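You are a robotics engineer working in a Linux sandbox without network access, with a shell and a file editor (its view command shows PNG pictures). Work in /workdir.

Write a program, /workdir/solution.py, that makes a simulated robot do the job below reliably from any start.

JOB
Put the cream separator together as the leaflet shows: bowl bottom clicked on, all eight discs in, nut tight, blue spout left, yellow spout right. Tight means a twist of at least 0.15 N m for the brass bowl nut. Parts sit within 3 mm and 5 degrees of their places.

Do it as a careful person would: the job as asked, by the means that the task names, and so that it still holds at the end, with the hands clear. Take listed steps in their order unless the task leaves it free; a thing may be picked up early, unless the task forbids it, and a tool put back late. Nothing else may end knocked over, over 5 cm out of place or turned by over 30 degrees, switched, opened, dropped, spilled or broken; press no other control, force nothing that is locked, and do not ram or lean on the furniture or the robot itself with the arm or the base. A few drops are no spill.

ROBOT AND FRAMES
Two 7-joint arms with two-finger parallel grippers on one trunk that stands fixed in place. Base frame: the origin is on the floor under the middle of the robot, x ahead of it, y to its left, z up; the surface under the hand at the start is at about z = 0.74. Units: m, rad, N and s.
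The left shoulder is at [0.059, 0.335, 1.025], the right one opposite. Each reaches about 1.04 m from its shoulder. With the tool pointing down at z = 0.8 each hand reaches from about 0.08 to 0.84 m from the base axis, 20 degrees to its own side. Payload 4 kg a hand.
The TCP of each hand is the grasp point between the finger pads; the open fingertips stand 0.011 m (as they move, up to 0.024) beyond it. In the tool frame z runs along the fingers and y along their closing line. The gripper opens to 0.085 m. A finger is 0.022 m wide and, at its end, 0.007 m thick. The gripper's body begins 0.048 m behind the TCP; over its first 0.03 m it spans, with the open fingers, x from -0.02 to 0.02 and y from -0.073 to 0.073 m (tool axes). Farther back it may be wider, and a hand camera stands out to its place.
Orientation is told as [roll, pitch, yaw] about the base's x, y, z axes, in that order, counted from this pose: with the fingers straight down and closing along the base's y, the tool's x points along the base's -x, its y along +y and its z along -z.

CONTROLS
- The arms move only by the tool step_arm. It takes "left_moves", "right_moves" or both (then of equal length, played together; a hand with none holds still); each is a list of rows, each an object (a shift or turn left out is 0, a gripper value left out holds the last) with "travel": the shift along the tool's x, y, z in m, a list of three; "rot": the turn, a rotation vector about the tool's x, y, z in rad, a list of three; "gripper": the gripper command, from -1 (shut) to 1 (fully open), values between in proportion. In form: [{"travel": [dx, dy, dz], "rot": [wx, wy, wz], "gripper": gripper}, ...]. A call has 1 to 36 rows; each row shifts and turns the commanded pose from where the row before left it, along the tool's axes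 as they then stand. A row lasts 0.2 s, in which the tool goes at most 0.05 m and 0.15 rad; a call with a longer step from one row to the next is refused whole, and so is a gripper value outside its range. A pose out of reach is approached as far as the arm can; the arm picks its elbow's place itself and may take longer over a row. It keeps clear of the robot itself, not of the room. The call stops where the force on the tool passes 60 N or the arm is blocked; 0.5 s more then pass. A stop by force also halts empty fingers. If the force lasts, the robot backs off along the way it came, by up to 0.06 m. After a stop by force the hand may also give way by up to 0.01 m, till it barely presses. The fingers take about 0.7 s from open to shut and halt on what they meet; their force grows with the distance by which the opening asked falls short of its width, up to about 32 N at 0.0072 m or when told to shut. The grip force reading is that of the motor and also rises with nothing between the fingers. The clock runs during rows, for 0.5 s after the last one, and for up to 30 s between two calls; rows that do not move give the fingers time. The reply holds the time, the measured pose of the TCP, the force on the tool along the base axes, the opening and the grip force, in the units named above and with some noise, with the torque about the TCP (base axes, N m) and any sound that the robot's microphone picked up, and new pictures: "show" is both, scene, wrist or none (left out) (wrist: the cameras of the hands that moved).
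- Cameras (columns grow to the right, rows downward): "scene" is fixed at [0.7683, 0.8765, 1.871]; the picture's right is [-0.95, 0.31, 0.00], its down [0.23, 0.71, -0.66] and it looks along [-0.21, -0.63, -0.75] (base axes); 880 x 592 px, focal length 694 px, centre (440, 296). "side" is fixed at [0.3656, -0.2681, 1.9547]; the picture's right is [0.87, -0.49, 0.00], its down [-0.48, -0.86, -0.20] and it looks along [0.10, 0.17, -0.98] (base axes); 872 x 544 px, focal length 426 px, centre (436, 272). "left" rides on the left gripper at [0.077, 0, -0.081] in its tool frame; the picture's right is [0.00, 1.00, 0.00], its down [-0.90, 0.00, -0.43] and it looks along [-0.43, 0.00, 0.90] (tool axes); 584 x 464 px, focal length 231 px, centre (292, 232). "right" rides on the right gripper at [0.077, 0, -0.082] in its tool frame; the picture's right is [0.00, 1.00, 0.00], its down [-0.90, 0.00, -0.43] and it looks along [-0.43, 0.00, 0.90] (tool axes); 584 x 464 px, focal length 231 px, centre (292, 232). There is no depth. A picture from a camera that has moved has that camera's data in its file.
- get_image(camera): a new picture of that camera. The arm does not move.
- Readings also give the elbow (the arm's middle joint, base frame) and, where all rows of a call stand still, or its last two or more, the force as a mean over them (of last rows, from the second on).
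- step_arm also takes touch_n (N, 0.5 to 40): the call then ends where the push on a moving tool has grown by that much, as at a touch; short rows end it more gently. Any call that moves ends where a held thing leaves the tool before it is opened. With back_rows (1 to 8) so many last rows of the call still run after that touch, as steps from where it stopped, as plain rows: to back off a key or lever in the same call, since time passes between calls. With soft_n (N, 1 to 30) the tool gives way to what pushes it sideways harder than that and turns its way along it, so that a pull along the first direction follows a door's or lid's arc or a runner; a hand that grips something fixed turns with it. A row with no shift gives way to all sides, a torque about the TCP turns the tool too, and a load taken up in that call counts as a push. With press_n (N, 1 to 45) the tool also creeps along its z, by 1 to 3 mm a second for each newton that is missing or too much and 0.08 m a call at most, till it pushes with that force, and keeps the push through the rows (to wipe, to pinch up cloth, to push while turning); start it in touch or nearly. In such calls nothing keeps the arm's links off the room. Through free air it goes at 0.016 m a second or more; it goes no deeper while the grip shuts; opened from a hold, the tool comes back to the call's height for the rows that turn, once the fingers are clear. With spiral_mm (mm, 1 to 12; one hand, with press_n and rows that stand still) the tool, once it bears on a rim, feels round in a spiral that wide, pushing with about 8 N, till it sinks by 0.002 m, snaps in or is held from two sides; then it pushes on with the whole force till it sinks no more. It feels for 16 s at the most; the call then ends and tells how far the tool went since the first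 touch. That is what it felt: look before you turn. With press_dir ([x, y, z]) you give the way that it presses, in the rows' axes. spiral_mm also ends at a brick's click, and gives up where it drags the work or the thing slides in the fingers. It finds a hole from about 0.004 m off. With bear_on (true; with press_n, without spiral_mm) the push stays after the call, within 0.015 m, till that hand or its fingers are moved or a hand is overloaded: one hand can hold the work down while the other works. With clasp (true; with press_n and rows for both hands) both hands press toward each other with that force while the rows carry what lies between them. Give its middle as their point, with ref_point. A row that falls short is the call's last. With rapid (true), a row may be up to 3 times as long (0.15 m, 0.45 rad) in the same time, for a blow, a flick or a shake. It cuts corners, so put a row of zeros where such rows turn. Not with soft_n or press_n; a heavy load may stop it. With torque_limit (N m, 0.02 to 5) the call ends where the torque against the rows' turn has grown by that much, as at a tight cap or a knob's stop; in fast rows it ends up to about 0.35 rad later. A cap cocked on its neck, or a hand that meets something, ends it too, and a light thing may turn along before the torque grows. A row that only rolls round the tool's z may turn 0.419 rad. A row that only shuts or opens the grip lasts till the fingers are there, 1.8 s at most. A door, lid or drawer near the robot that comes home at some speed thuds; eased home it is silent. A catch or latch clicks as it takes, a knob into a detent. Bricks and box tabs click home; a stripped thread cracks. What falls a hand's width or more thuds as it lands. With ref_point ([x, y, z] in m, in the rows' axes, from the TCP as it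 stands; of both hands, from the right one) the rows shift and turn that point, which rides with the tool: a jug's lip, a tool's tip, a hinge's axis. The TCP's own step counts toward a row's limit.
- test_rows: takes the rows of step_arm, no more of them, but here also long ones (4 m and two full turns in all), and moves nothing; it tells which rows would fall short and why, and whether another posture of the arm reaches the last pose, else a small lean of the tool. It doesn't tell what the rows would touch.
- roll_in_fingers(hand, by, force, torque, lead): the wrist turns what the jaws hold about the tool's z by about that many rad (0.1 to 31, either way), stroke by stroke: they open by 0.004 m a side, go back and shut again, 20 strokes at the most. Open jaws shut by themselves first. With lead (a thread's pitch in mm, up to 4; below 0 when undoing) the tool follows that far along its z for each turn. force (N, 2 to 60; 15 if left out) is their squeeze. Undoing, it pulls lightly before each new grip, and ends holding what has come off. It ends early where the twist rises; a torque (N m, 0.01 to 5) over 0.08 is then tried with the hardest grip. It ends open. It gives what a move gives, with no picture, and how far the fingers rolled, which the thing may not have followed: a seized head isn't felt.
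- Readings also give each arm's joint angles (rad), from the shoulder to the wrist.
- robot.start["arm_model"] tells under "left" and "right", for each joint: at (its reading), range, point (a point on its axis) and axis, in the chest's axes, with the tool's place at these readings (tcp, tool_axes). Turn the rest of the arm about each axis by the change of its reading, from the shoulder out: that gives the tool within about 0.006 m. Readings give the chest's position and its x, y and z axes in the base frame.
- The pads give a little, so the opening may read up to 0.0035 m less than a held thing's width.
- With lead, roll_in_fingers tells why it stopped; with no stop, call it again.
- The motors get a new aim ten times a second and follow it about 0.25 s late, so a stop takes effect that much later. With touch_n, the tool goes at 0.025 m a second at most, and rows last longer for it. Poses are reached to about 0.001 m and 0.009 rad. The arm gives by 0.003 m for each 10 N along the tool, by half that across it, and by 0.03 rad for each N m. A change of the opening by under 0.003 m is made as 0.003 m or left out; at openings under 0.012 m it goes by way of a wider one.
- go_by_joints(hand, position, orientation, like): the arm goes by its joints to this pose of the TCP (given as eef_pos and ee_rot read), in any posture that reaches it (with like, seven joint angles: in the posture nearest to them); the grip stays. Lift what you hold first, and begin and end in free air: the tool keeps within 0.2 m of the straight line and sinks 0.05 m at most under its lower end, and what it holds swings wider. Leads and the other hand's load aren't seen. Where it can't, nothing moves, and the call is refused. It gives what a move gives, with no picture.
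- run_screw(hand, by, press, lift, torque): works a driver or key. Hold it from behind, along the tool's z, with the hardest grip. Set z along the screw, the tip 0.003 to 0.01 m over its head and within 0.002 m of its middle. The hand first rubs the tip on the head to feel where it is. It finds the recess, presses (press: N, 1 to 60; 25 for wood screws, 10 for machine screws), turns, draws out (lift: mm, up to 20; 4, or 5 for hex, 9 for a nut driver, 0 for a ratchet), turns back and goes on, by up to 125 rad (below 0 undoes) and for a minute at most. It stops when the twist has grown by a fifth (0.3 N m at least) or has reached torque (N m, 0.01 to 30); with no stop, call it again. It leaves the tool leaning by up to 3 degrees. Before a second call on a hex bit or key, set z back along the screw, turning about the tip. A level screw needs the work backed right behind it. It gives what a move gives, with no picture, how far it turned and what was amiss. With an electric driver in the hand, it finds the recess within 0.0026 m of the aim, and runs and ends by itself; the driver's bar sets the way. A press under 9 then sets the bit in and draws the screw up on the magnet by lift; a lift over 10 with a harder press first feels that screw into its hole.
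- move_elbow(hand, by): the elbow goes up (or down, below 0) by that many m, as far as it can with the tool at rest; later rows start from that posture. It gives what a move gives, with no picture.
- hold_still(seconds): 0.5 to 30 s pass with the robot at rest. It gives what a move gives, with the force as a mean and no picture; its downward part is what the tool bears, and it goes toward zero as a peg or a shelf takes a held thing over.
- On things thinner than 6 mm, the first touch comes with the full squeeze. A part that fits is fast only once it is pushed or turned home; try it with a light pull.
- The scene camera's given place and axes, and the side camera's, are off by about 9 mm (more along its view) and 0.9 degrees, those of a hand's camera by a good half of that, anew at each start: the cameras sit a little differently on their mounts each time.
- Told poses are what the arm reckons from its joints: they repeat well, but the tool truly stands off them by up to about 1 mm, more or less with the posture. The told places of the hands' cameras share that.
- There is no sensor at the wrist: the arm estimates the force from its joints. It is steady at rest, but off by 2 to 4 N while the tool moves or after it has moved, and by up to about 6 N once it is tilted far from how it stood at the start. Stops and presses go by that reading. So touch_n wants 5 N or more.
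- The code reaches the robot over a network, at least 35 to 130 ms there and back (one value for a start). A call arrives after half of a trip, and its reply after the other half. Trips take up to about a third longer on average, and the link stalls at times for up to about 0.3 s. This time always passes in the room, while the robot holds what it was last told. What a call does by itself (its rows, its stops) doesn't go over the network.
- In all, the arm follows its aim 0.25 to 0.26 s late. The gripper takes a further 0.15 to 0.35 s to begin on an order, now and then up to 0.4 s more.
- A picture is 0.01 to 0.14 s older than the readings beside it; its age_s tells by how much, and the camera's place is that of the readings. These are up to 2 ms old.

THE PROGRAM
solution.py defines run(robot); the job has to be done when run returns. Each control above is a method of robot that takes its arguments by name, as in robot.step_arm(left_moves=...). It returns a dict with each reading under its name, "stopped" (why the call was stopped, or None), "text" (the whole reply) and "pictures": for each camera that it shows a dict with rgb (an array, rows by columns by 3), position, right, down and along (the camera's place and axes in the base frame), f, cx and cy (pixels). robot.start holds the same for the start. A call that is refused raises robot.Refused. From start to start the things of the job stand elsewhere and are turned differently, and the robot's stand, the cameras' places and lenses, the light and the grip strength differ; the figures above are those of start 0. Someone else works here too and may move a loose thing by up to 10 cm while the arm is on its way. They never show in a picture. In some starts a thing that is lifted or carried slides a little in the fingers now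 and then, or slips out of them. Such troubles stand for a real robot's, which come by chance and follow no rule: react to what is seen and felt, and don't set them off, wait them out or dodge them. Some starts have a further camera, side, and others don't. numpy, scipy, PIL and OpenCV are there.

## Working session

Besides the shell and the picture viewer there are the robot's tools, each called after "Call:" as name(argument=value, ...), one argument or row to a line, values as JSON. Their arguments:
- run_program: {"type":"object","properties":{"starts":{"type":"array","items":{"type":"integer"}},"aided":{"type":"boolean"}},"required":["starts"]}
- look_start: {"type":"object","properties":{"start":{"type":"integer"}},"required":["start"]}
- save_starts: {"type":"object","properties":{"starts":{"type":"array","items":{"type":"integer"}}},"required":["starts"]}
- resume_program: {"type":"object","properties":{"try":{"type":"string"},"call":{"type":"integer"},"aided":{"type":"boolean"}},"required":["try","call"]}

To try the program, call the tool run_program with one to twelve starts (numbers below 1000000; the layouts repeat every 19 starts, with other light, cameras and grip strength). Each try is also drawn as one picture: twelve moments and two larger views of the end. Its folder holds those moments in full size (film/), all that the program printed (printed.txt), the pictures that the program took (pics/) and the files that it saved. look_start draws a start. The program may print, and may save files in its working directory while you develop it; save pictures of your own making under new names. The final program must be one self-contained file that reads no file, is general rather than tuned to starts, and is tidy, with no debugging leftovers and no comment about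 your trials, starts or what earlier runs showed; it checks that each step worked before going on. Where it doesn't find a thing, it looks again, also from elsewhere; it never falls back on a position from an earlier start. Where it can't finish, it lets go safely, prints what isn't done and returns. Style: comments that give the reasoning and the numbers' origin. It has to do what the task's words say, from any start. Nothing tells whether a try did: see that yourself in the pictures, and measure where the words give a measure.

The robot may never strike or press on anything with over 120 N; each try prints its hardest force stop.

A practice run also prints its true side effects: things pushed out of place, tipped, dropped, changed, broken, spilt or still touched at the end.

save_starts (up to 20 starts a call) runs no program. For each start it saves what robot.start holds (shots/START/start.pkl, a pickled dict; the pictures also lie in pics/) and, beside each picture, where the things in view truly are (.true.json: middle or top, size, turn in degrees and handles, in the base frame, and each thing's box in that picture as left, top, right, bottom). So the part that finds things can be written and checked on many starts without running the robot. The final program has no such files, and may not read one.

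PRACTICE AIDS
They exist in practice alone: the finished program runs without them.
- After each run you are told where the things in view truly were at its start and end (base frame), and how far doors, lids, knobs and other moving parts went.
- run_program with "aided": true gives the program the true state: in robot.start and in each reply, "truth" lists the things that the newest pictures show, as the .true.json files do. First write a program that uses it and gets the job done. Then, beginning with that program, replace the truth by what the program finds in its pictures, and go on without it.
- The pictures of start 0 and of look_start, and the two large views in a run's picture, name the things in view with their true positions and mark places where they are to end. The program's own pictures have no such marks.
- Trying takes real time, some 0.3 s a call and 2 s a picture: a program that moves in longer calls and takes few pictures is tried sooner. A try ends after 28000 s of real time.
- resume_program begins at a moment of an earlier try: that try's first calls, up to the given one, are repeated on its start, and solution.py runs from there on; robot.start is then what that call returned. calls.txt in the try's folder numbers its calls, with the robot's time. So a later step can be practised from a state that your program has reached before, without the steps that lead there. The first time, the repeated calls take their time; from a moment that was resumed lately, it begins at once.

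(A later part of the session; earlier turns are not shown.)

View /tmp/m042.png

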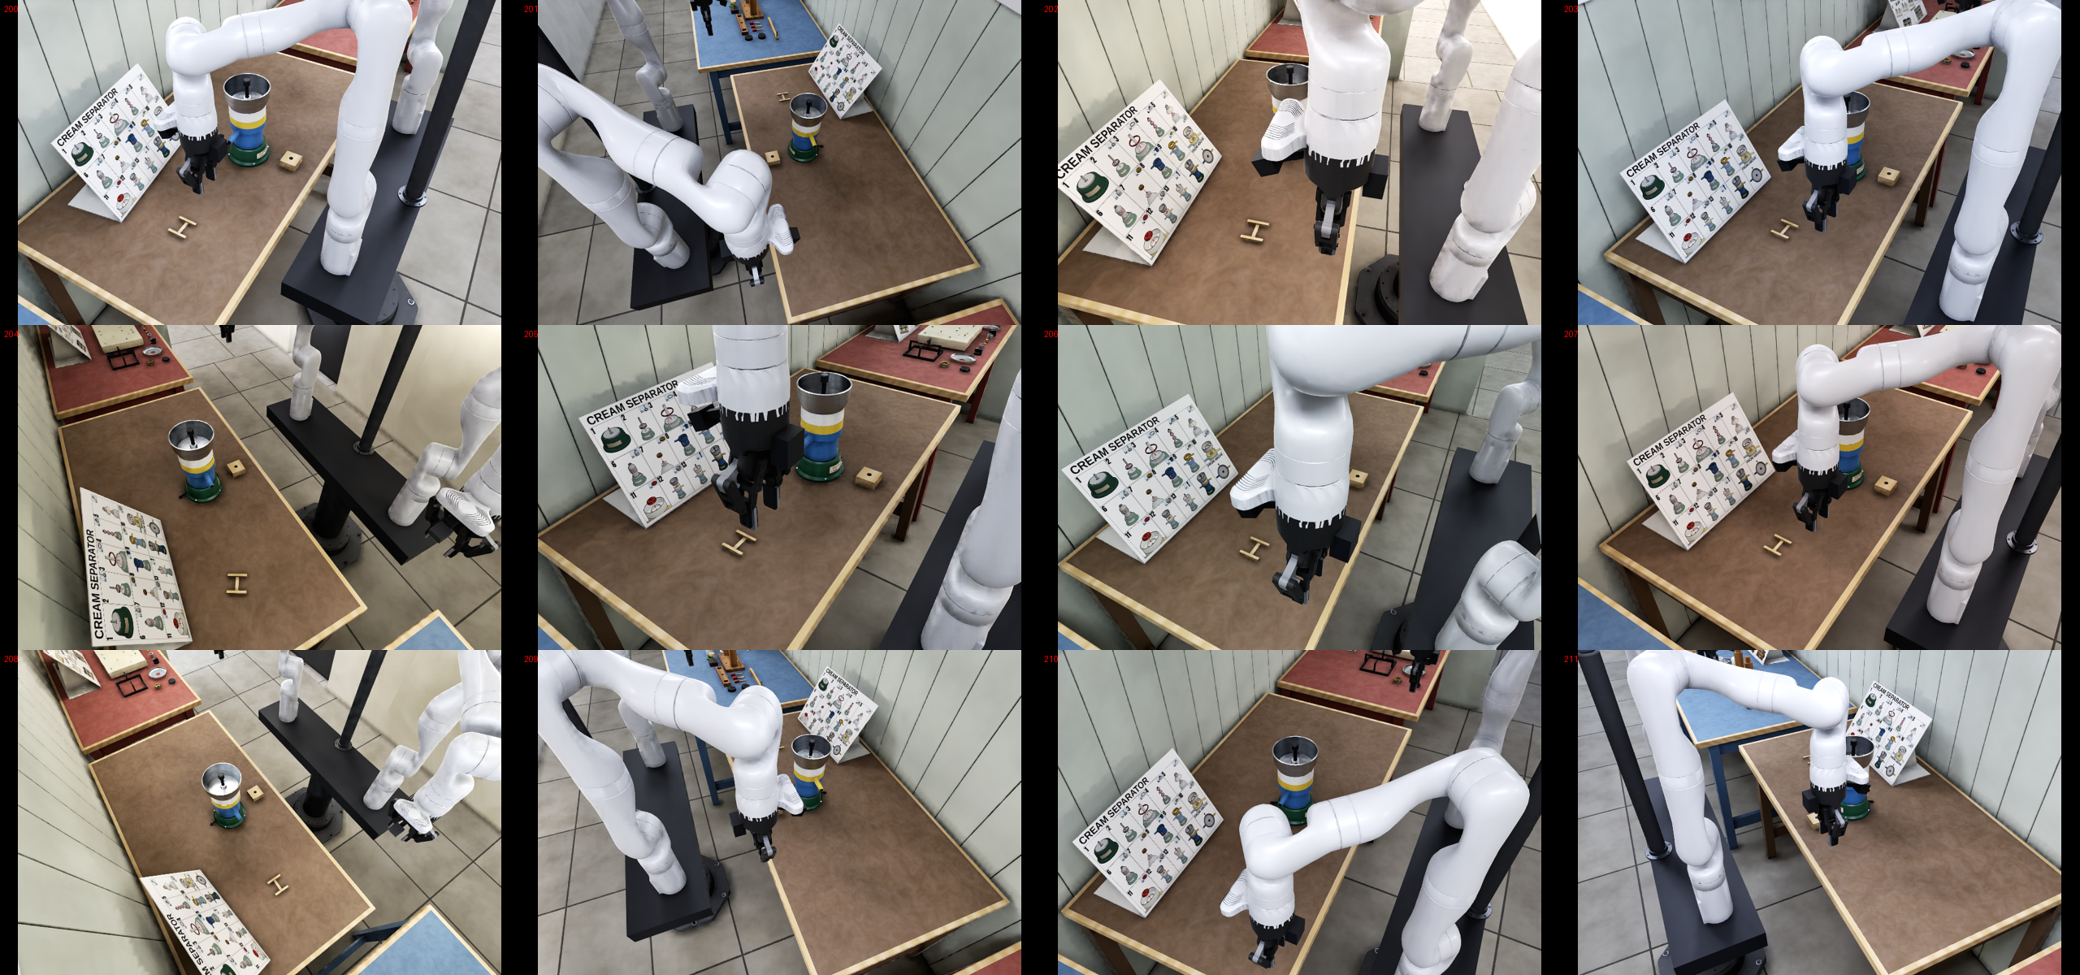

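```bash
cd /workdir; cat src/7_job*
```

```text
# ---------------------------------------------------------------------------------------------
# The job
# ---------------------------------------------------------------------------------------------

# Where the left hand first looks from (x, y, z, facing and lean in degrees); the right one
# mirrors it. All are higher than the leaflet, the highest thing. The last two face sideways,
# which tells a shifted camera from shifted things.
SURVEY = [(0.40, 0.52, 1.05, 20, 10), (0.36, 0.28, 1.04, 0, 10), (0.55, 0.44, 1.05, 15, 25),
          (0.56, 0.18, 1.05, -15, 25), (0.50, -0.02, 1.05, -30, 20), (0.48, 0.0, 1.04, -130, 5),
          (0.48, 0.02, 1.04, 70, 5)]
NUT_TWIST = 0.4  # N m: well over the 0.15 asked for, and the fingers still hold it
THREAD = 1.5  # mm, the pitch of the nut
OFF_AXIS = 1.9 * MM  # the 3 mm that the job allows, less twice the error of seeing it
OFF_TURN = 3.5 * DEG  # a spout's 5 degrees, less the most that is missed in seeing its turn


@dataclass
class Progress:
    """How far the present step has come."""

    aside: bool = False  # whether the part is only to be put out of the way for now
    placed: Thing = None  # let go in its seat, and not yet found good
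    dropped: bool = False  # whether it slipped out over its seat, rather than was let go there
    failures: int = 0  # since the part was last picked up
    remedies: int = 0  # for a part that didn't sit well
    dead_ends: int = 0  # searches that didn't find the part, and plans that found no way
    bias: tuple = (0, 0, 0)  # of the aim, after the part has hung on a rim

    @property
    def strict(self):
        """Whether to insist on a clear sight of the part. A dark one before the dark base gives none."""
        return self.failures < 2


class Job:
    def __init__(self, robot):
        self.robot, readings = robot, dict(robot.start)
        self.hands = [Hand(robot, readings, side) for side in ("left", "right")]
        self.scene = None
        self.missing = []  # things that aren't where they were believed to be
        self.sought = False  # whether all of these have been looked for
        self.to_do, self.now = list(STEPS), Progress()
        self.axes = []  # the base's pose at each sight of the bowl; the postures' errors even out in the mean
        self.tight = False  # the nut
        self.doubts = []  # what is done, but doesn't look right

    # ----- Getting about -----

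    def park(self, hand):
        if hand.twisted:  # on the way there the tool turns with the arm, which spares the last joint
            turned = lean_and_facing(hand.pose)[1] + hand.bearing(hand.home) - hand.bearing(hand.pose)
            self.travel(hand, posture(place(hand.home), turned))
            hand.unfold()
        elif norm(place(hand.pose) - place(hand.home)) > 20 * MM:
            self.travel(hand, hand.home)

    def make_way(self, hand):
        """Send the other hand home, and unfold this one if it has to be and can."""
        self.park(*without(self.hands, hand))
        if hand.twisted and hand.load is None:
            self.park(hand)

    def can_follow(self, hand, goals):
        self.make_way(hand)  # the robot counts the other arm as in the way
        return hand.can_follow(goals)

    def go(self, hand, goal):
        """Take the hand to a pose by a way that is clear."""
        self.make_way(hand)
        self.travel(hand, goal)

    def travel(self, hand, goal):
        way = hand.load and self.scene.low_route(hand, goal)
        if not (way and hand.can_follow(way)):
            way = self.scene.route(hand, hand.pose, goal, hand.opening, hand.load, hand.grip)
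        try:
            if way is None:
                raise Trouble(f"no clear way for the {hand.side} hand")
            hand.glide(*way, step=0.03 if hand.load else 0.045)
        except Trouble as trouble:
            if "left the tool" not in str(trouble):
                self.scene.refused.append((hand, goal))
            raise

    def look_at(self, hand, thing, like, distance):
        """A view of the thing from a pose like the given one; None if the arm gets to none."""
        self.make_way(hand)
        for tool in islice(self.scene.viewpoints(hand, thing, like, distance + 1.2 * thing.kind.bound), 6):
            way = self.scene.route(hand, hand.pose, tool, hand.opening)
            if way and hand.can_follow(way):
                self.travel(hand, tool)
                return hand.look()
        return None

    def look_round(self, hand, thing, like, distance=0.14):
        """Views of the thing, more of them each time: the first like that pose, then from the sides."""
        views, sides = [], posture(thing.middle + 0.1 * UP, lean_and_facing(like)[1] + np.array([80, -80]) * DEG)
        for pose in (like, *sides[np.argsort(hand.strain(sides))]):
            view = self.look_at(hand, thing, pose, distance)
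            if view:
                views.append(view)
                yield views
        if not views:
            self.scene.refused.append((hand, like))
            raise Trouble(f"the {hand.side} hand can't get a view of the {thing.kind.name}")

    # ----- Finding things -----

    def survey(self):
        """Take pictures of the whole table."""
        for hand in self.hands:
            hand.unfold()
        views = []
        for hand in self.hands:
            for x, y, z, facing, lean in SURVEY:
                hand.glide(posture((x, hand.sign * y, z), hand.sign * facing * DEG, lean * DEG))
                views.append(hand.look())
            hand.glide(raised(hand.pose, 0.04), hand.home)
        return views

    def take_stock(self, views):
        """Find the table, the things on it, and how the hand cameras truly sit."""
        table = Colours(views).table()
        for hand in self.hands:
            own = [view for view in views if view.hand is hand]
            own.sort(key=lambda view: -view.paints[view.free, PAINTS["green"]].sum(dtype=float))
            base = next((found for view in own for found in find([BASE], [view], [], table)), None)
            if base is None:
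                raise Trouble(f"the {hand.side} camera doesn't show the base")
            adjust([base], own, [0.02, 0.02, 0, 0, 0, 0], reaches=(28, 10, 4, 2), hand=hand)
            for view in own:
                view.mask_fingers()
        table = Colours(views).table()
        wanted = [BASE, LEAFLET, STAND, REST] + [step.kind for step in STEPS]
        things = find(wanted, views, [], table)
        for hand in self.hands:
            marks = [replace(thing) for thing in things if not thing.lies and thing.kind not in (RING, LEAFLET)]
            adjust(marks, [view for view in views if view.hand is hand], [3 * MM, 3 * MM, 0, 0, 0, 0],
                   marks, (4, 2, 1.5, 1.5), hand=hand)
        things += find(wanted, views, things, table)  # the truer mounts may bring out more
        if BASE in wanted:
            raise Trouble("the base isn't to be seen")
        self.scene = Scene(table, things)
        for thing in things:
            thing.fitted = thing.kind is BASE
            settle(thing, best_views(thing, views, 8), things)
        self.axes = [self.scene.base.pose]
        self.missing = [Thing(kind, self.scene.seat(STEPS[0], 0)) for kind in wanted if kind in GRIPS]

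    def search(self):
        """Look for what is missing. What was lost over the separator is first sought on it."""
        last, self.sought = self.missing[-1], True
        over = self.scene.off_axis(last) < BASE.radius and last.pose[2, 3] > TABLE + 2 * LIFT and not last.strayed
        for search in [self.search_separator] * int(over) + [self.search_table, self.search_separator]:
            if self.missing:
                search()

    def search_separator(self):
        """Look on the separator for the part that is to go on next. A disc can rest there only in its seat."""
        step = self.to_do[0]
        lost = next((thing for thing in self.missing if thing.kind is step.kind), None)
        if lost and step.kind is not DISC:
            seated = Thing(step.kind, self.scene.seat(step, step.seat), fitted=True)
            hand = self.nearest(seated)
            *_, views = self.look_round(hand, seated, hand.pose, 0.19)
            thing = perched(seated, views, self.scene.things)
            if thing:
                self.scene.things.append(thing)
                self.missing.remove(lost)

    def search_table(self):
        """Look first where the missing thing was, then all over the table."""
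        middle, views = self.scene.table.mean(0), []
        spots = [np.r_[middle + (corner - middle) * share, TABLE]
                 for corner in self.scene.table for share in (0.25, 0.6)]
        last = place(self.missing[-1].pose) * (1, 1, 0) + TABLE * UP
        # After a find that wasn't borne out, the whole table is seen before the best guess is taken.
        hasty = not any(thing.strayed for thing in self.missing)
        # The rings in the two wide cups look like many a part, so they are searched last of all.
        cups = self.scene.loose(CHAMBER) + self.scene.loose(TANK) if self.now.dead_ends > 1 else []
        for number, spot in enumerate([last, last] + sorted(spots, key=lambda spot: norm(spot - last))):
            hand = min(self.hands, key=lambda hand: norm(spot - hand.shoulder))
            aside = (-1) ** number * (70 - 45 * self.now.dead_ends) * DEG  # each search sees it anew
            facing = np.arctan2(*(spot - hand.shoulder)[1::-1]) + aside
            view = self.look_at(hand, Thing(NUT, frame(origin=spot)), posture(spot, facing, 15 * DEG), 0.3)
            views += [view] if view else []
            if len(views) > 1 and (hasty or number > len(spots)):
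                wanted = [thing.kind for thing in self.missing]
                for thing in find(wanted, views, without(self.scene.things, *cups), self.scene.table, fallen=True):
                    settle(thing, best_views(thing, views), self.scene.things)
                    self.scene.things.append(thing)
                    self.missing.remove(next(other for other in self.missing if other.kind is thing.kind))
            if not self.missing:
                return

    def lose(self, thing):
        self.scene.things.remove(thing)
        self.missing.append(thing)
        self.sought = False

    def gone(self, thing, view):
        """Whether the view shows that the thing is no longer where it was."""
        others = self.scene.but(thing)
        points = view.lines(thing, others)[0]
        if len(points) < 3 * FEW or fits(thing, [view], others, slides(thing, 4 * MM, MM)).max() > 0.3:
            return False
        # The black plug may show no edges, as in front of the dark base.
        return thing.kind is not PLUG or view.shows("table", points).mean() > 0.5

    def inspect(self, hand, thing, like):
        """Look at the thing from near by and correct its pose; its neighbours must be in place too."""
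        views, others, believed = [], self.scene.but(thing), thing.pose
        for views in self.look_round(hand, thing, like):
            thing.pose = believed
            fit = locate(thing, views, others)
            # One view doesn't tell the height and the tilt.
            level = not (thing.propped or thing.strayed or thing.kind is RING)
            if fit > SURE and (len(views) > 1 or fit > PLAIN and level):
                break
        if fit < (SURE if self.now.strict else FAINT):
            self.lose(thing)
        for other in others:
            if other.kind in GRIPS and not other.fitted and norm(other.middle - thing.middle) < 0.2 \
                    and views[0].read(views[0].free, views[0].project(other.skin)[0]).all() \
                    and self.gone(other, views[0]):
                self.lose(other)
        if self.missing and not self.sought:
            raise Trouble("not where it was: " + ", ".join(thing.kind.name for thing in self.missing))

    def seen_in_fingers(self, hand, view):
        """Correct the grip by the picture: a part may slide along the pads and turn between them."""
        seen = replace(hand.load, pose=view.tool @ inverse(hand.grip.pose))
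        pads = view.tool @ shift(z=finger_reach(hand.opening) - 5 * MM)
        slips = [spread(12 * MM, 3 * MM), [0], np.arange(-9, 31, 3) * MM,
                 spread(6 * DEG, 3 * DEG), spread(24 * DEG, 3 * DEG), [0]]
        freedom, believed = [MM, MM, 0.8 * MM, 2 * DEG, 3 * DEG, DEG], seen.skin
        fit = refit(seen, [view], self.scene.but(hand.load), pads, slips, freedom)
        # The fingers hide much of a small part; a faint fit will do where it bears out the belief.
        if fit < (FAINT if norm(seen.skin - believed).max() < 2.5 * MM else SURE):
            return False
        hand.load.pose, hand.grip = seen.pose, replace(hand.grip, pose=inverse(seen.pose) @ view.tool)
        return True

    def find_separator(self, views, kinds):
        """Correct the separator's place as this arm, standing so, sees its parts of these kinds."""
        parts = [thing for thing in self.scene.fitted() if thing.kind in kinds]
        whole, others = as_one(parts), without(self.scene.things, *parts)
        # A flat or partial view tells less than is known.
        views = [view for view in views if unit(view.eye - whole.middle)[2] > 0.7
                 and view.read(view.free, view.project(whole.skin)[0]).mean() > 0.3]
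        seen = replace(whole)
        adjust([seen], views, [1.5 * MM, 1.5 * MM, 0, 0, 0, 0], others, (4, 2, 1.5, 1.5))
        if match(seen, views, others) > 0.3:
            change = seen.pose @ inverse(whole.pose)
            for thing in self.scene.fitted():
                thing.pose = change @ thing.pose
            self.axes += [self.scene.base.pose] * (BOTTOM in kinds)

    # ----- Picking and placing -----

    def choose(self, thing, step, holder=None, to_seat=True):
        """The best leg whose way is clear and within the arm's reach; none if there is none."""
        for margin in MARGINS:
            self.scene.margin = margin
            for leg in Planner(self.scene, thing, step).options(self.hands, holder, to_seat and not self.now.aside):
                hand, grip = leg.hand, replace(leg.grip, pose=inverse(thing.pose) @ leg.start)
                lifted = raised(leg.start, self.scene.lift(thing))
                way = self.scene.route(hand, lifted, raised(leg.end, leg.hover), grip.width, thing, grip)
                lead = [] if holder else [raised(leg.start, 3 * LIFT), leg.start, lifted]
                if way and self.can_follow(hand, lead + way + [leg.end]):
                    return leg
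        self.scene.margin = MARGINS[0]
        return None

    def make_room(self, thing):
        """Put aside the later part that stands nearest to the thing; tell whether there was one to try."""
        gaps = [(other.distance(thing.skin).min(), step) for step in self.to_do for other in self.scene.loose(step.kind)
                if step.kind not in (thing.kind, DISC)]  # a disc is too low to be in the way
< truncated lines 279-501 >
...   hand.glide(raised(hand.pose, 8 * MM), raised(hand.pose, LIFT), step=0.012)
        return there

    def tighten(self, hand, nut):
        """Run the nut down its thread till the wrist feels the twist. One that has got tight too
        high up sits cocked, and is first turned back."""
        turns, self.tight = [-1] * self.tight + [2] * 4, False  # the thread is five turns long
        for count in turns:
            if hand.load is None:
                # The fingertips may sink by two turns' lead in a call, and must stay clear of the hood.
                tips = place(nut.pose) + (2 + 2 * THREAD) * MM * UP
                tool = posture(tips + finger_reach(29.4 * MM) * UP, lean_and_facing(hand.pose)[1])
                if norm(place(tool) - place(hand.pose)) > 10 * MM:
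                    hand, tool = self.handiest(tool @ spin(np.arange(12) * 30 * DEG), nut)
                    hand.set_jaws(43 * MM)
                    self.go(hand, raised(tool, LIFT))
                hand.hit(tool)
            hand.load = hand.grip = None
            stop = hand.call("roll_in_fingers", hand=hand.side, by=2 * np.pi * count, force=15,
                             torque=NUT_TWIST if count > 0 else 2 * NUT_TWIST, lead=np.sign(count) * THREAD)
            if stop and count > 0:
                break
        hand.glide(raised(hand.pose, LIFT), step=0.012)
        if "torque asked for" not in stop:
            raise Trouble(f"the nut didn't get tight: {stop}")
        self.tight = True

    # ----- Truing up -----

    def sight(self, hand, step):
        """Look at a spout from just outside its pipe. Give the view, and how far it is turned from its place."""
        spout = self.scene.seated(step.kind)
        self.travel(hand, spout.pose @ PIPE_GRIPS[step.kind].pose @ shift(z=-2 * LIFT))
        view, others = hand.look(), self.scene.but(spout)
        adjust([spout], [view], [1.5 * MM, 1.5 * MM, 0, 0, 0, 0], others, (4, 2, 1.5, 1.5))
        if fit_of(spout, [view], others) < FAINT:
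            raise Trouble(f"the {step.kind.name}'s pipe isn't seen")
        return view, wrap(heading(spout.pose) - step.facing * DEG)

    def turn_spout(self, hand, step):
        """Take a spout's pipe loosely between the fingers, turn it to its place, and keep it there."""
        spout, turned, grip = self.scene.seated(step.kind), self.sight(hand, step)[1], PIPE_GRIPS[step.kind]
        if hand.glide(spout.pose @ grip.pose @ shift(z=-4 * MM), step=0.01, touch_n=10):
            raise Trouble(f"the fingers met something on the way to the {step.kind.name}'s pipe")
        hand.hit(spout.pose @ grip.pose)
        hand.set_jaws(grip.width + 2 * MM)  # a squeeze would tilt the spout, and all that is on it
        spout.pose = spout.pose @ spin(-turned)
        hand.glide(spout.pose @ grip.pose, step=2 * MM)
        hand.hit(spout.pose @ grip.pose)

    def farthest_off(self, views):
        """Measure the parts that ride on the blue spout, and give the largest offset from the axis.
        Two opposite views, by the two arms, err about as much one way as the other."""
        parts = [self.scene.seated(kind) for kind in (YELLOW, CHAMBER, TANK)]
        seen = [[replace(part) for part in parts] for _ in views]
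        for view, each in zip(views, seen):
            others = without(self.scene.things, *parts) + each
            adjust(each, [view], [2 * MM, 2 * MM, 0, 0, 0, 0], others, (4, 2, 1.5, 1.5))
        for part, each in zip(parts, zip(*seen)):
            part.pose = np.mean([one.pose for one in each], 0)
        return max(map(self.scene.offset, parts), key=norm)

    def centre(self, offset):
        """Take the plug's head and draw the tank past the axis, against the offset, and back. Each part
        under it follows once its play is taken up; down to the yellow spout, that is 2.5 mm in all."""
        plug, grip = self.scene.seated(PLUG), GRIPS[PLUG][0]
        plug.pose = shift(*self.scene.seated(TANK).middle[:2], plug.pose[2, 3])
        tools = np.concatenate([plug.pose @ spin(np.arange(12) * 30 * DEG) @ each.pose for each in GRIPS[PLUG][:7]])
        hand, tool = self.handiest(tools, plug, grip.gap)
        hand.set_jaws(grip.gap)
        self.go(hand, raised(tool, LIFT))
        if not hand.glide(tool, step=2 * MM, touch_n=7):
            hand.set_jaws(0)
            if hand.shut_on(grip):
                middle = shift(*-self.scene.offset(plug)) @ tool
                hand.glide(shift(*-2.5 * MM * unit(offset)) @ middle, middle, step=MM)
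            hand.set_jaws(grip.gap)
        hand.glide(raised(hand.pose, LIFT), step=0.012)
        self.park(hand)

    def true_up(self):
        """Letting go of the upper parts may have turned the spouts, or pushed the parts off the axis.
        Each hand takes the pipe on its side, so that one spout doesn't drag the other."""
        pairs, gap = list(zip(self.hands, [step for step in STEPS if step.facing])), PIPE_GRIPS[BLUE].gap
        self.now, self.scene.base.pose = Progress(), np.mean(self.axes, 0)
        for hand in self.hands:
            self.park(hand)
        for tries in range(7):
            for hand in self.hands[::-1]:
                hand.set_jaws(gap)
                if self.scene.room(hand.pose, gap) < 15 * MM:
                    hand.glide(hand.pose @ shift(z=-2 * LIFT), step=0.012)
            try:
                views, turns = zip(*[self.sight(*pair) for pair in pairs])
                offset = self.farthest_off(views)
                if np.abs(turns).max() > OFF_TURN:
                    for pair in pairs if tries < 6 else ():
                        self.turn_spout(*pair)
                elif norm(offset) > OFF_AXIS and self.now.remedies < 2 and tries < 5:
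                    self.now.remedies += 1
                    self.centre(offset)
                else:
                    self.doubts += ["centring of the upper parts"] * bool(norm(offset) > 3 * MM)
                    break
            except Trouble as trouble:
                print(f"truing up: {trouble}")
        else:
            self.doubts.append("turn of the spouts")
        # The tank rides on them, and may have been shaken.
        if tries and not self.check(self.scene.seated(TANK), STEPS[-2])[1]:
            self.doubts.append("seat of the tank")

    # ----- The steps -----

    def nearest(self, thing):
        return min(self.hands, key=lambda hand: norm(place(hand.pose) - thing.middle))

    def check(self, thing, step):
        """Look at a part in its seat. Give it as it is seen, if it is, and whether it sits well."""
        hand, others = self.nearest(thing), self.scene.but(thing)
        like = posture(place(hand.pose), lean_and_facing(hand.pose)[1]) if step is FIRST_DISC else hand.pose
        offsets = [spread(2 * MM, 2 * MM)] * 2 + [np.arange(-2, 11, 2) * MM] + [spread(12 * DEG, 3 * DEG)] * 2 + [[0]]
        freedom = [1.5 * MM, 1.5 * MM, 2 * MM, 4 * DEG, 4 * DEG, 5 * DEG * thing.aimed]
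        for views in self.look_round(hand, thing, like):
            if thing.kind in (BLUE, YELLOW) or step is FIRST_DISC:  # the bowl shows well, and marks the axis
                self.find_separator(views, [BOTTOM, HOOD, NUT])
            seen = replace(thing)
            refit(seen, views, others, thing.pose, offsets, freedom)
            fit, turned = fit_of(seen, views, others), heading(inverse(thing.pose) @ seen.pose)
            # The seats centre the parts, so one that is amiss hangs on a rim, 5 mm high or more on
            # one side.
            good = fit > SURE and (seen.skin - thing.skin)[:, 2].max() < 3.5 * MM \
                and abs(turned) * thing.aimed < OFF_TURN
            if good and len(views) > 1:  # one view hides a tilt toward the camera
                break
        there = fit > SURE
        if there and self.now.dropped and thing.kind is not DISC:
            there = present(thing if good else seen, views, others)
        elif good and self.now.dropped:  # a disc looks just like the one under it, and has to be felt for
            there = self.stir(thing)
        if not there:
            return None, False
        hung = step is FIRST_DISC and hanging(thing, views, others)
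        return hung or seen, good and not hung

    def release(self, thing, step, dropped=False):
        thing.pose, thing.fitted = self.scene.seat(step, step.seat), True
        self.now.placed, self.now.dropped = thing, dropped

    def bring(self, step):
        """Go on with bringing the step's part to its seat; tell whether it has been set down instead."""
        hand = next((hand for hand in self.hands if hand.load), None)
        if hand is None:
            if self.missing and not (self.sought and self.scene.loose(step.kind)):
                self.search()
                self.now.dead_ends += not self.scene.loose(step.kind)
                return False
            hand, self.now.failures = self.take(step), 0
            if hand is None:
                return False
        thing = hand.load
        leg = self.choose(thing, step, hand, to_seat=self.now.failures < 4)
        if leg is None:
            self.put_back(hand)
            self.now.dead_ends += 1
            raise Trouble(f"no way is found to carry the {step.kind.name} on")
        if leg.rest is not None:
            self.set_down(hand, leg)
            return True
        self.insert(hand, leg, step)
        self.release(thing, step)
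        if step.kind is NUT:
            self.tighten(hand, thing)
        else:
            self.let_go(hand, hand.grip.slack)
            hand.glide(raised(hand.pose, 8 * MM), raised(hand.pose, LIFT), step=0.012)
        return False

    def mend(self, step, thing, seen):
        """Do what helps a part that doesn't sit well. Most are taken up again."""
        if step.kind is RING:
            self.sweep(thing, seen)
        elif step is FIRST_DISC:
            if self.now.remedies > 2:  # it may be the ring that hangs
                self.sweep(thing, seen)
            self.stir(thing)
        elif step.kind is NUT:
            if not self.tight:  # the bowl turns with the nut if it has come off its catch
                self.click(seen)
            self.tighten(self.nearest(thing), thing)
        else:
            thing.pose, thing.fitted, thing.propped, self.now.placed = seen.pose, False, True, None

    def finish(self, step):
        """Check the part that was let go, and mend what is amiss; tell whether the step is done."""
        thing = self.now.placed
        thing.pose = self.scene.seat(step, step.seat)
        seen, good = self.check(thing, step)
        fast = {BOTTOM: self.clicks > 0, NUT: self.tight}.get(step.kind)
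        if seen is None and not fast:
            self.now.placed = None
            self.lose(thing)
            raise Trouble(f"the {step.kind.name} isn't seen in its seat")
        if step.kind is NUT:
            good = fast and (good or self.now.remedies > 0)
        if step.kind is RING or step is FIRST_DISC:  # they often hang, by too little to be sure of seeing it
            good = good and self.now.remedies > 0
        if good and step.host:
            thing.pose = shift(*seen.middle[:2], thing.pose[2, 3]) @ spin(heading(seen.pose))
            if self.scene.off_axis(thing) > OFF_AXIS and self.now.remedies < 2 and step.kind is not PLUG:
                good, self.now.bias = False, self.now.bias - 0.6 * self.scene.offset(thing)
        if not good and self.now.remedies < {BOTTOM: 0 if fast else 4, NUT: 2}.get(step.kind, 4):
            self.now.remedies += 1
            self.mend(step, thing, seen)
            return False
        if step.kind is BOTTOM and not fast:
            self.click(seen)
            if not self.clicks:
                raise Trouble("the bowl bottom didn't click")
        if not good:
            self.doubts.append(f"seat of the {step.kind.name}")
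        return True

    def recover(self, step):
        """After trouble: see what the fingers still hold, and take them into free air."""
        self.now.failures += 1
        for hand in self.hands:
            load = hand.load
            if load is not None:
                hand.call("hold_still", seconds=1.0)
                if not hand.shut_on(hand.grip) and hand.opening < hand.grip.width:
                    hand.load = hand.grip = None
                    if self.scene.off_axis(load) < 20 * MM:  # it may have fallen into its seat
                        self.release(load, step, dropped=True)
                    else:
                        self.lose(load)
                    hand.set_jaws(30 * MM)
            elif hand.opening > 0.5 * MM and hand.reading("finger_force") > 10:  # they have got hold of something
                hand.set_jaws(max(hand.opening + 10 * MM, 12.5 * MM))
            if hand.load is not None:
                hand.glide(raised(hand.pose, self.scene.lift(load)), step=0.012)
            elif self.scene.room(hand.pose, hand.opening) < 8 * MM or hand.pose[2, 3] < TABLE + 0.06:
                hand.glide(self.scene.retreat(hand.pose, hand.opening), step=0.012)

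    def do(self, step, aside=False):
        """Carry the step through, or only put its part aside; tell whether that worked."""
        troubled, self.now = False, Progress(aside)
        for tries_left in range(30, -1, -1):
            try:
                if troubled:
                    self.recover(step)
                troubled = False
                if not tries_left or self.now.dead_ends > 4:
                    break
                if self.finish(step) if self.now.placed else self.bring(step) and aside:
                    return True
            except Trouble as trouble:
                print(f"{step.kind.name}: {trouble}")
                troubled = True
        return False

    def assemble(self):
        self.take_stock(self.survey())
        while self.to_do:
            step = self.to_do[0]
            for later in hemmed_in(self.scene, self.to_do, self.hands) if step.kind is BLUE else ():
                self.do(later, aside=True)
            if not self.do(step):
                raise Trouble(f"the {step.kind.name} couldn't be put in")
            self.to_do.pop(0)
        self.true_up()

    def leave(self):
        """Put down whatever is still held, and take the hands away."""
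        for hand in sorted(self.hands, key=lambda hand: hand.load is None) if self.scene else ():
            try:
                if hand.load is not None:
                    self.put_back(hand)
                self.park(hand)
            except Trouble as trouble:
                print(f"The {hand.side} hand stays where it is: {trouble}")


def run(robot):
    job = Job(robot)
    try:
        job.assemble()
        print("The separator is put together.", *(f"The {what} may be amiss." for what in job.doubts))
    except Trouble as trouble:
        print(f"Gave up: {trouble}. Not done: " + ", ".join(step.kind.name for step in job.to_do))
    job.leave()
```

```bash
cd /workdir; for s in 203 204 205; do echo == $s; wc -l runs/042_start$s/calls.txt; tail -70 runs/042_start$s/calls.txt | cut -c1-170; done; ls shots | head -3; f=$(ls shots/*/pics/*scene.true.json | head -1); head -c 700 $f
```

```text
== 203
784 runs/042_start203/calls.txt
715 1205.6 s step_arm
716 1206.6 s step_arm
717 1207.6 s step_arm
718 1207.7 s get_image
719 1209.7 s step_arm
720 1210.7 s step_arm
721 1212.1 s step_arm
722 1213.5 s step_arm
723 1213.6 s get_image
724 1214.2 s test_rows
725 1217.1 s test_rows
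726 1223.7 s step_arm
727 1223.8 s get_image
728 1226.3 s step_arm
729 1227.3 s step_arm
730 1228.3 s step_arm
731 1229.5 s step_arm
732 1231.3 s step_arm
733 1231.4 s get_image
734 1233.2 s step_arm
735 1235.0 s step_arm
736 1235.1 s test_rows
737 1236.5 s step_arm
738 1236.6 s get_image
739 1236.9 s test_rows
740 1240.1 s step_arm
741 1240.2 s get_image
742 1241.1 s test_rows
743 1241.2 s test_rows
744 1245.5 s step_arm
745 1245.5 s get_image
746 1245.9 s test_rows
747 1250.4 s step_arm
748 1250.5 s get_image
749 1251.8 s step_arm
750 1256.6 s step_arm
751 1257.6 s step_arm
752 1258.6 s step_arm
753 1258.7 s get_image
754 1260.7 s step_arm
755 1261.7 s step_arm
756 1262.7 s step_arm
757 1263.9 s step_arm
758 1265.3 s step_arm
759 1265.4 s get_image
760 1265.8 s test_rows
761 1269.6 s test_rows
762 1274.4 s step_arm
763 1274.5 s get_image
764 1276.0 s step_arm
765 1279.7 s step_arm
766 1281.7 s step_arm
767 1281.8 s get_image
768 1283.4 s step_arm
769 1285.2 s step_arm
770 1285.2 s test_rows
771 1286.3 s step_arm
772 1286.3 s get_image
773 1286.8 s test_rows
774 1289.8 s step_arm
775 1289.9 s get_image
776 1293.9 s step_arm
777 1295.1 s step_arm
778 1296.5 s step_arm
779 1301.1 s step_arm
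780 1301.2 s get_image
781 1305.9 s step_arm
782 1306.0 s get_image
783 1310.9 s step_arm
784 1315.5 s step_arm
== 204
1014 runs/042_start204/calls.txt
945 1593.2 s get_image
946 1594.5 s step_arm
947 1597.8 s step_arm
948 1598.8 s step_arm
949 1599.0 s get_image
950 1601.1 s step_arm
951 1602.2 s step_arm
952 1603.5 s step_arm
953 1605.0 s step_arm
954 1605.1 s get_image
955 1605.6 s test_rows
956 1609.7 s test_rows
957 1615.1 s step_arm
958 1615.2 s get_image
959 1616.8 s step_arm
960 1620.7 s step_arm
961 1622.6 s step_arm
962 1622.8 s get_image
963 1624.7 s step_arm
964 1626.5 s step_arm
965 1626.7 s test_rows
966 1627.7 s step_arm
967 1627.9 s get_image
968 1628.4 s test_rows
969 1631.9 s step_arm
970 1632.0 s get_image
971 1636.2 s step_arm
972 1637.4 s step_arm
973 1638.7 s step_arm
974 1643.3 s step_arm
975 1643.5 s get_image
976 1648.5 s step_arm
977 1648.6 s get_image
978 1650.4 s step_arm
979 1655.2 s step_arm
980 1660.0 s step_arm
981 1664.4 s step_arm
982 1665.7 s step_arm
983 1668.7 s step_arm
984 1670.2 s step_arm
985 1671.6 s step_arm
986 1675.8 s step_arm
987 1677.2 s step_arm
988 1681.9 s step_arm
989 1682.1 s get_image
990 1687.2 s step_arm
991 1687.3 s get_image
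992 1689.0 s step_arm
993 1693.9 s step_arm
994 1699.3 s step_arm
995 1703.8 s step_arm
996 1705.1 s step_arm
997 1708.7 s step_arm
998 1710.0 s step_arm
999 1711.4 s step_arm
1000 1715.7 s step_arm
1001 1717.0 s step_arm
1002 1721.7 s step_arm
1003 1721.9 s get_image
1004 1727.0 s step_arm
1005 1727.2 s get_image
1006 1731.3 s step_arm
1007 1736.7 s go_by_joints
1008 1736.9 s test_rows
1009 1739.2 s step_arm
1010 1739.3 s get_image
1011 1739.8 s test_rows
1012 1744.2 s step_arm
1013 1744.4 s get_image
1014 1748.0 s step_arm
== 205
766 runs/042_start205/calls.txt
697 1203.6 s step_arm
698 1203.7 s test_rows
699 1205.1 s step_arm
700 1205.2 s get_image
701 1205.6 s test_rows
702 1208.8 s step_arm
703 1208.9 s get_image
704 1209.7 s test_rows
705 1209.9 s test_rows
706 1212.7 s step_arm
707 1212.8 s get_image
708 1214.0 s step_arm
709 1215.1 s step_arm
710 1216.1 s step_arm
711 1217.1 s step_arm
712 1217.2 s get_image
713 1219.3 s step_arm
714 1220.3 s step_arm
715 1221.3 s step_arm
716 1222.3 s step_arm
717 1223.5 s step_arm
718 1224.9 s step_arm
719 1225.0 s get_image
720 1225.4 s test_rows
721 1230.7 s test_rows
722 1235.5 s step_arm
723 1235.6 s get_image
724 1237.1 s step_arm
725 1238.1 s step_arm
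726 1239.1 s step_arm
727 1242.9 s step_arm
728 1244.7 s step_arm
729 1244.8 s get_image
730 1246.6 s step_arm
731 1248.4 s step_arm
732 1248.5 s test_rows
733 1249.6 s step_arm
734 1249.7 s get_image
735 1250.1 s test_rows
736 1253.1 s step_arm
737 1253.2 s get_image
738 1257.4 s step_arm
739 1258.6 s step_arm
740 1260.0 s step_arm
741 1264.7 s step_arm
742 1264.8 s get_image
743 1269.5 s step_arm
744 1269.6 s get_image
745 1271.4 s step_arm
746 1276.0 s step_arm
747 1279.8 s step_arm
748 1284.2 s step_arm
749 1285.4 s step_arm
750 1288.0 s step_arm
751 1289.2 s step_arm
752 1290.7 s step_arm
753 1294.2 s step_arm
754 1295.6 s step_arm
755 1300.2 s step_arm
756 1300.3 s get_image
757 1305.0 s step_arm
758 1305.1 s get_image
759 1310.1 s step_arm
760 1310.2 s test_rows
761 1311.7 s step_arm
762 1311.8 s get_image
763 1312.1 s test_rows
764 1316.5 s step_arm
765 1316.6 s get_image
766 1320.5 s step_arm
0
1
10
{"time_s": 0.0, "things": [{"name": "red rubber ring", "centre": [0.745, 0.288, 0.742], "size": [0.074, 0.074, 0.005], "yaw": -81.0, "tilt": 0, "foot_top_z": [0.74, 0.745], "box": [325, 463, 368, 503]}, {"name": "separator disc", "centre": [0.444, -0.046, 0.753], "size": [0.063, 0.061, 0.026], "yaw": 99.0, "tilt": 0, "foot_top_z": [0.74, 0.766], "box": [432, 295, 461, 316]}, {"name": "separator disc", "centre": [0.454, 0.143, 0.753], "size": [0.063, 0.061, 0.026], "yaw": -173.0, "tilt": 0, "foot_top_z": [0.74, 0.766], "box": [457, 362, 488, 388]}, {"name": "separator disc", "centre": [0.426, 0.234, 0.753], "size": [0.063, 0.061, 0.026], "yaw": -94.0, "tilt": 0, "foot_top_z": [0.74, 0.766], "
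```

```bash
cd /workdir; sed -n 279,502p src/7_job.py
```

```text
        (gap, step), now = min(gaps, key=lambda pair: pair[0], default=(np.inf, None)), self.now
        if gap > 45 * MM or now.aside:
            return False
        self.do(step, aside=True)
        self.now = now
        return True

    def take(self, step):
        """Pick up a part for the step and give the hand that has it; none if it has to be planned anew."""
        for thing in sorted(self.scene.loose(step.kind), key=self.scene.off_axis):
            leg = self.choose(thing, step)
            if leg:
                break
        else:
            self.now.dead_ends += 1
            if not self.make_room(thing):
                self.lose(thing)  # it may lie otherwise than believed
            raise Trouble(f"no way is found to pick up the {step.kind.name}")
        hand, grip, planned = leg.hand, leg.grip, thing.pose
        outward = self.scene.way_in(thing, grip, leg.start)
        self.inspect(hand, thing, leg.start)
        if norm(thing.skin - moved(planned, thing.kind.skin)).max() > 4 * MM:
            return None
        tool = thing.pose @ inverse(planned) @ leg.start
        before, close = frame(origin=np.outer([LIFT, 4 * MM], outward)) @ tool
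        hand.set_jaws(grip.gap)
        self.go(hand, before)
        hand.hit(before)
        if self.gone(thing, hand.look()):
            self.lose(thing)
            raise Trouble(f"the {thing.kind.name} has been moved")
        if hand.glide(close, step=0.01, touch_n=15):
            hand.glide(before, step=0.012)
            raise Trouble(f"the fingers met something on the way to the {thing.kind.name}")
        if thing.kind is DISC and grip.width < 30 * MM:
            # Its neck is only 5 mm high, and fingers that have less than all of it ride over it.
            # So they close in first, and then bear lightly on the shoulder as they shut.
            hand.hit(raised(tool, 3 * MM))
            hand.set_jaws(grip.width + 3.5 * MM)
            hand.glide(raised(tool, -1.3 * MM), step=2 * MM)
        else:
            hand.hit(tool)
        hand.set_jaws(0)
        if not hand.shut_on(grip):
            opening = hand.opening
            hand.set_jaws(grip.gap)
            hand.glide(before, step=0.012)
            raise Trouble(f"the fingers shut to {opening / MM:.0f} mm, which isn't the {thing.kind.name}")
        hand.load, hand.grip, hand.taken_at = thing, replace(grip, pose=inverse(thing.pose) @ tool), tool
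        thing.propped = thing.strayed = False
        hand.glide(raised(tool, self.scene.lift(thing)), step=0.012)
        if not self.seen_in_fingers(hand, hand.look()) and self.now.strict:
            self.put_back(hand)
            self.lose(thing)
            raise Trouble(f"the {thing.kind.name} isn't seen in the fingers")
        return hand

    def let_go(self, hand, opening):
        hand.load = hand.grip = None
        hand.set_jaws(opening)

    def put_back(self, hand):
        """Put whatever the fingers hold where they took it."""
        over = raised(hand.taken_at, self.scene.lift(Thing(hand.load.kind, hand.taken_at @ inverse(hand.grip.pose))))
        if norm(place(over) - place(hand.pose)) > 20 * MM:
            self.go(hand, over)
        self.lower(hand, hand.taken_at)
        self.let_go(hand, hand.grip.gap)
        hand.glide(raised(hand.pose, LIFT), step=0.012)

    def lower(self, hand, tool):
        """Go down to the tool pose; tell whether something was met first."""
        # 2 mm a row keeps the push under 10 N more, though a stop comes a quarter second late.
        for goal, row in ((raised(tool, 10 * MM), 4 * MM), (tool, 2 * MM)):
            if hand.pose[2, 3] > goal[2, 3] and hand.glide(goal, step=row, touch_n=7):
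                return True
        return False

    def roll_on(self, hand):
        """Press the load on the edge that it stands on, and roll it to half of the tilt from which it
        would fall back. It turns between the pads, so that the hand can lean less meanwhile."""
        load, pads = hand.load, shift(z=finger_reach(hand.opening) - 8 * MM)
        edge, (lean, facing) = load.skin[load.skin[:, 2].argmin()], lean_and_facing(hand.pose)
        rolled = turn(swing(axis(load.pose), UP) * (1 - 0.5 * load.kind.balance / tilt(load.pose)))
        middle = edge + rolled[:3, :3] @ (place(hand.pose @ pads) - edge)
        tool = frame(origin=middle) @ turn(lean - 15 * DEG * unit(lean)) @ spin(facing) @ DOWN @ inverse(pads)
        hand.glide(tool, step=2 * MM, touch_n=30)

    def set_down(self, hand, leg):
        """Put the load on the table where the leg ends."""
        load, goal = hand.load, leg.end @ inverse(hand.grip.pose)
        self.go(hand, raised(leg.end, LIFT))
        self.seen_in_fingers(hand, hand.look())
        tool = goal @ hand.grip.pose
        hand.hit(raised(tool, LIFT / 2))
        self.lower(hand, raised(tool, -2 * MM))
        if tilt(goal) - tilt(leg.rest) > max(0.75 * load.kind.balance, 15 * DEG):
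            self.roll_on(hand)
        hand.glide(raised(hand.pose, 1.5 * MM))  # fingers that press would drag it as they open
        load.pose = leg.rest
        self.let_go(hand, hand.grip.gap)
        back = raised(hand.pose @ shift(z=-1.5 * LIFT), 5 * MM)  # from under a part that falls upright
        hand.glide(back, raised(back, LIFT), step=0.008)

    def aim(self, hand, step, axes, height):
        """See the load and its host in one picture, and bring the load so high over its seat.
        Give the tool's pose for the end of the way down."""
        view = hand.look()
        if not self.seen_in_fingers(hand, view):
            raise Trouble(f"the {step.kind.name} isn't seen in the fingers")
        self.find_separator([view], [BASE, *GRIPS] if step.host in (None, BASE) else [step.host])
        tool = frame(axes, place(self.scene.seat(step, step.stop)) + self.now.bias) @ hand.grip.pose
        if norm(rotation_vector(inverse(view.tool) @ tool)) > 6 * DEG:
            raise Trouble(f"the {step.kind.name} has turned in the fingers")
        hand.hit(raised(tool, height))
        return tool

    def sink(self, hand, step, tool):
        """Lower the load to the tool pose. Where it bears on a rim, feel round till it goes in."""
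        high = np.inf
        for _ in range(6):
            before, touched = high, self.lower(hand, raised(tool, -step.press * MM))
            high = hand.pose[2, 3] - tool[2, 3]
            if touched and before - 2 * MM < high > 3.5 * MM:  # a first touch may be the reading's noise
                hand.step([{}] * 2, press_n=8, spiral_mm=4, press_dir=(-hand.pose[2, :3]).tolist())
                if hand.pose[2, 3] - tool[2, 3] > high - 1.5 * MM:
                    break
                high = hand.pose[2, 3] - tool[2, 3]
                tool = raised(frame(tool[:3, :3], place(hand.pose)), -high)
            if high < 3.5 * MM:
                return
        raise Trouble(f"the {step.kind.name} stays {high / MM:.0f} mm too high")

    def insert(self, hand, leg, step):
        """Carry the load over its seat, lower it in, and see that it is there."""
        load, goal = hand.load, leg.end @ inverse(hand.grip.pose)
        # From a little to the side, the load doesn't hide its seat from the camera. The later discs
        # need less care than that, as the tube guides them.
        hover = raised(leg.end, leg.hover)
        away = unit((place(goal) - place(hover @ hand.camera)) * (1, 1, 0))
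        for share in (0,) if step.kind is DISC and step is not FIRST_DISC else (1, 0.5, 0):
            aside = shift(*away * share * (load.kind.radius + 15 * MM)) @ hover
            if hand.strain(aside) < 2 and self.scene.room(aside, hand.opening, load, hand.grip) > 5 * MM:
                break
        self.go(hand, aside)
        tool = self.aim(hand, step, goal[:3, :3], leg.hover)
        if step.kind is RING:  # it has 1 mm of play in the bowl, so it is aimed again from close by
            self.lower(hand, raised(tool, 8 * MM))
            tool = self.aim(hand, step, goal[:3, :3], 8 * MM)
        self.sink(hand, step, tool)
        grip, strict = hand.grip, self.now.strict
        seen = self.seen_in_fingers(hand, hand.look())
        off = min(norm(place(load.pose - self.scene.seat(step, height))) for height in (step.stop, step.seat))
        if (strict and not seen) or off > 5 * MM:
            hand.grip = grip  # the seat's edges may have misled; a look in free air will tell
            raise Trouble(f"the {step.kind.name} isn't seen to have reached its seat")
        if strict and step.kind in (YELLOW, CHAMBER, TANK) and tilt(load.pose) > 2 * DEG:
            # Such a part tilts in the fingers when it hangs, without a force to be felt.
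            self.now.bias = self.now.bias + MM * unit(axis(load.pose) * (1, 1, 0))
            raise Trouble(f"the {step.kind.name} hangs on the rim")

    # ----- Making fast -----

    def handiest(self, tools, thing, opening=0):
        """Of the tool poses at the thing: the hand and the pose that suit best."""
        def cost(choice):
            room = self.scene.room(raised(choice[1], np.array([0, 0.02])), opening, thing)
            return self.scene.strain(choice[0], raised(choice[1], 0.02)) + 9 * ramp(room, 3 * MM, 0)

        return min(product(self.hands, tools), key=cost)

    @property
    def clicks(self):
        return sum(hand.heard.count("snap") for hand in self.hands)

    def click(self, thing):
        """Press the bowl bottom's tube, or the nut on it, with shut fingertips till the catch is heard."""
        end, before = moved(thing.pose, UP[None] * thing.kind.height)[0] + finger_reach(0) * UP, self.clicks
        hand, tool = self.handiest(posture(end, np.arange(12) * 30 * DEG), thing)
        hand.set_jaws(0)
        self.go(hand, raised(tool, 0.02))
        hand.hit(raised(tool, 0.01))
        hand.glide(raised(tool, -4 * MM), step=2 * MM, touch_n=7)
        for force in (20, 30, 38, 45):
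            if self.clicks == before:
                hand.step([{}] * 6, press_n=force)
        hand.glide(raised(hand.pose, LIFT), step=0.012)

    def sweep(self, thing, seen):
        """Pass the open fingers to and fro just over the bowl's rim, on two lines that cross. They
        push a ring that hangs there off the rim, and miss one that is in its seat."""
        middle, opening = np.r_[seen.middle[:2], TABLE + 83 * MM], 85 * MM  # 2 mm over the rim
        facings = np.arange(24) * 15 * DEG
        for _ in range(2):
            # The lean keeps the palm off the tube, and makes a corner of each pad its lowest point.
            tools = posture(middle, *lattice(facings, np.array([35, 45, 55]) * DEG).T)
            hand, tool = self.handiest(tools @ shift(11 * MM, 0, -finger_reach(opening)), thing, opening)
            hand.set_jaws(opening)
            self.go(hand, raised(tool, 0.02))
            hand.hit(tool)
            for side in (1, -1):  # 11 mm bring a pad over the inner edge of a seated ring
                hand.glide(tool @ shift(y=side * 11 * MM), step=2 * MM, touch_n=7)
            hand.glide(tool, raised(tool, LIFT), step=0.012)
            facings = lean_and_facing(tool)[1] + np.array([-105, -90, -75, 75, 90, 105]) * DEG

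    def stir(self, disc):
        """Take a seated disc by its neck and bear on it in small circles, so that its edge finds the
        inside of the ring. It isn't lifted: at a tilt it would jam on the tube. Tell whether it is there."""
        grip, shares = SEATED_DISC_GRIP, np.arange(1, 36) / 35
        # 1.8 mm take up its play round the tube, whichever way the aim is off; 2.5 mm press with 10 N.
        circles = frame(origin=place(spin(6 * np.pi * shares) @ shift(1.8 * MM, 0, -2.5 * MM * shares)))
        hand, tool = self.handiest(disc.pose @ spin(np.arange(12) * 30 * DEG) @ grip.pose, disc)
        hand.set_jaws(grip.gap)
        self.go(hand, raised(tool, 0.02))
        hand.hit(raised(tool, 0.01))
        there = hand.glide(tool, step=2 * MM, touch_n=15)
        if not there:
            hand.set_jaws(0)
            there = hand.shut_on(grip)
            if there:
                hand.step(rows_between(np.array([hand.pose, *circles @ hand.pose, raised(hand.pose, -2.5 * MM)])))
            hand.set_jaws(grip.slack)
        hand.glide(raised(hand.pose, 8 * MM), raised(hand.pose, LIFT), step=0.012)
        return there
```

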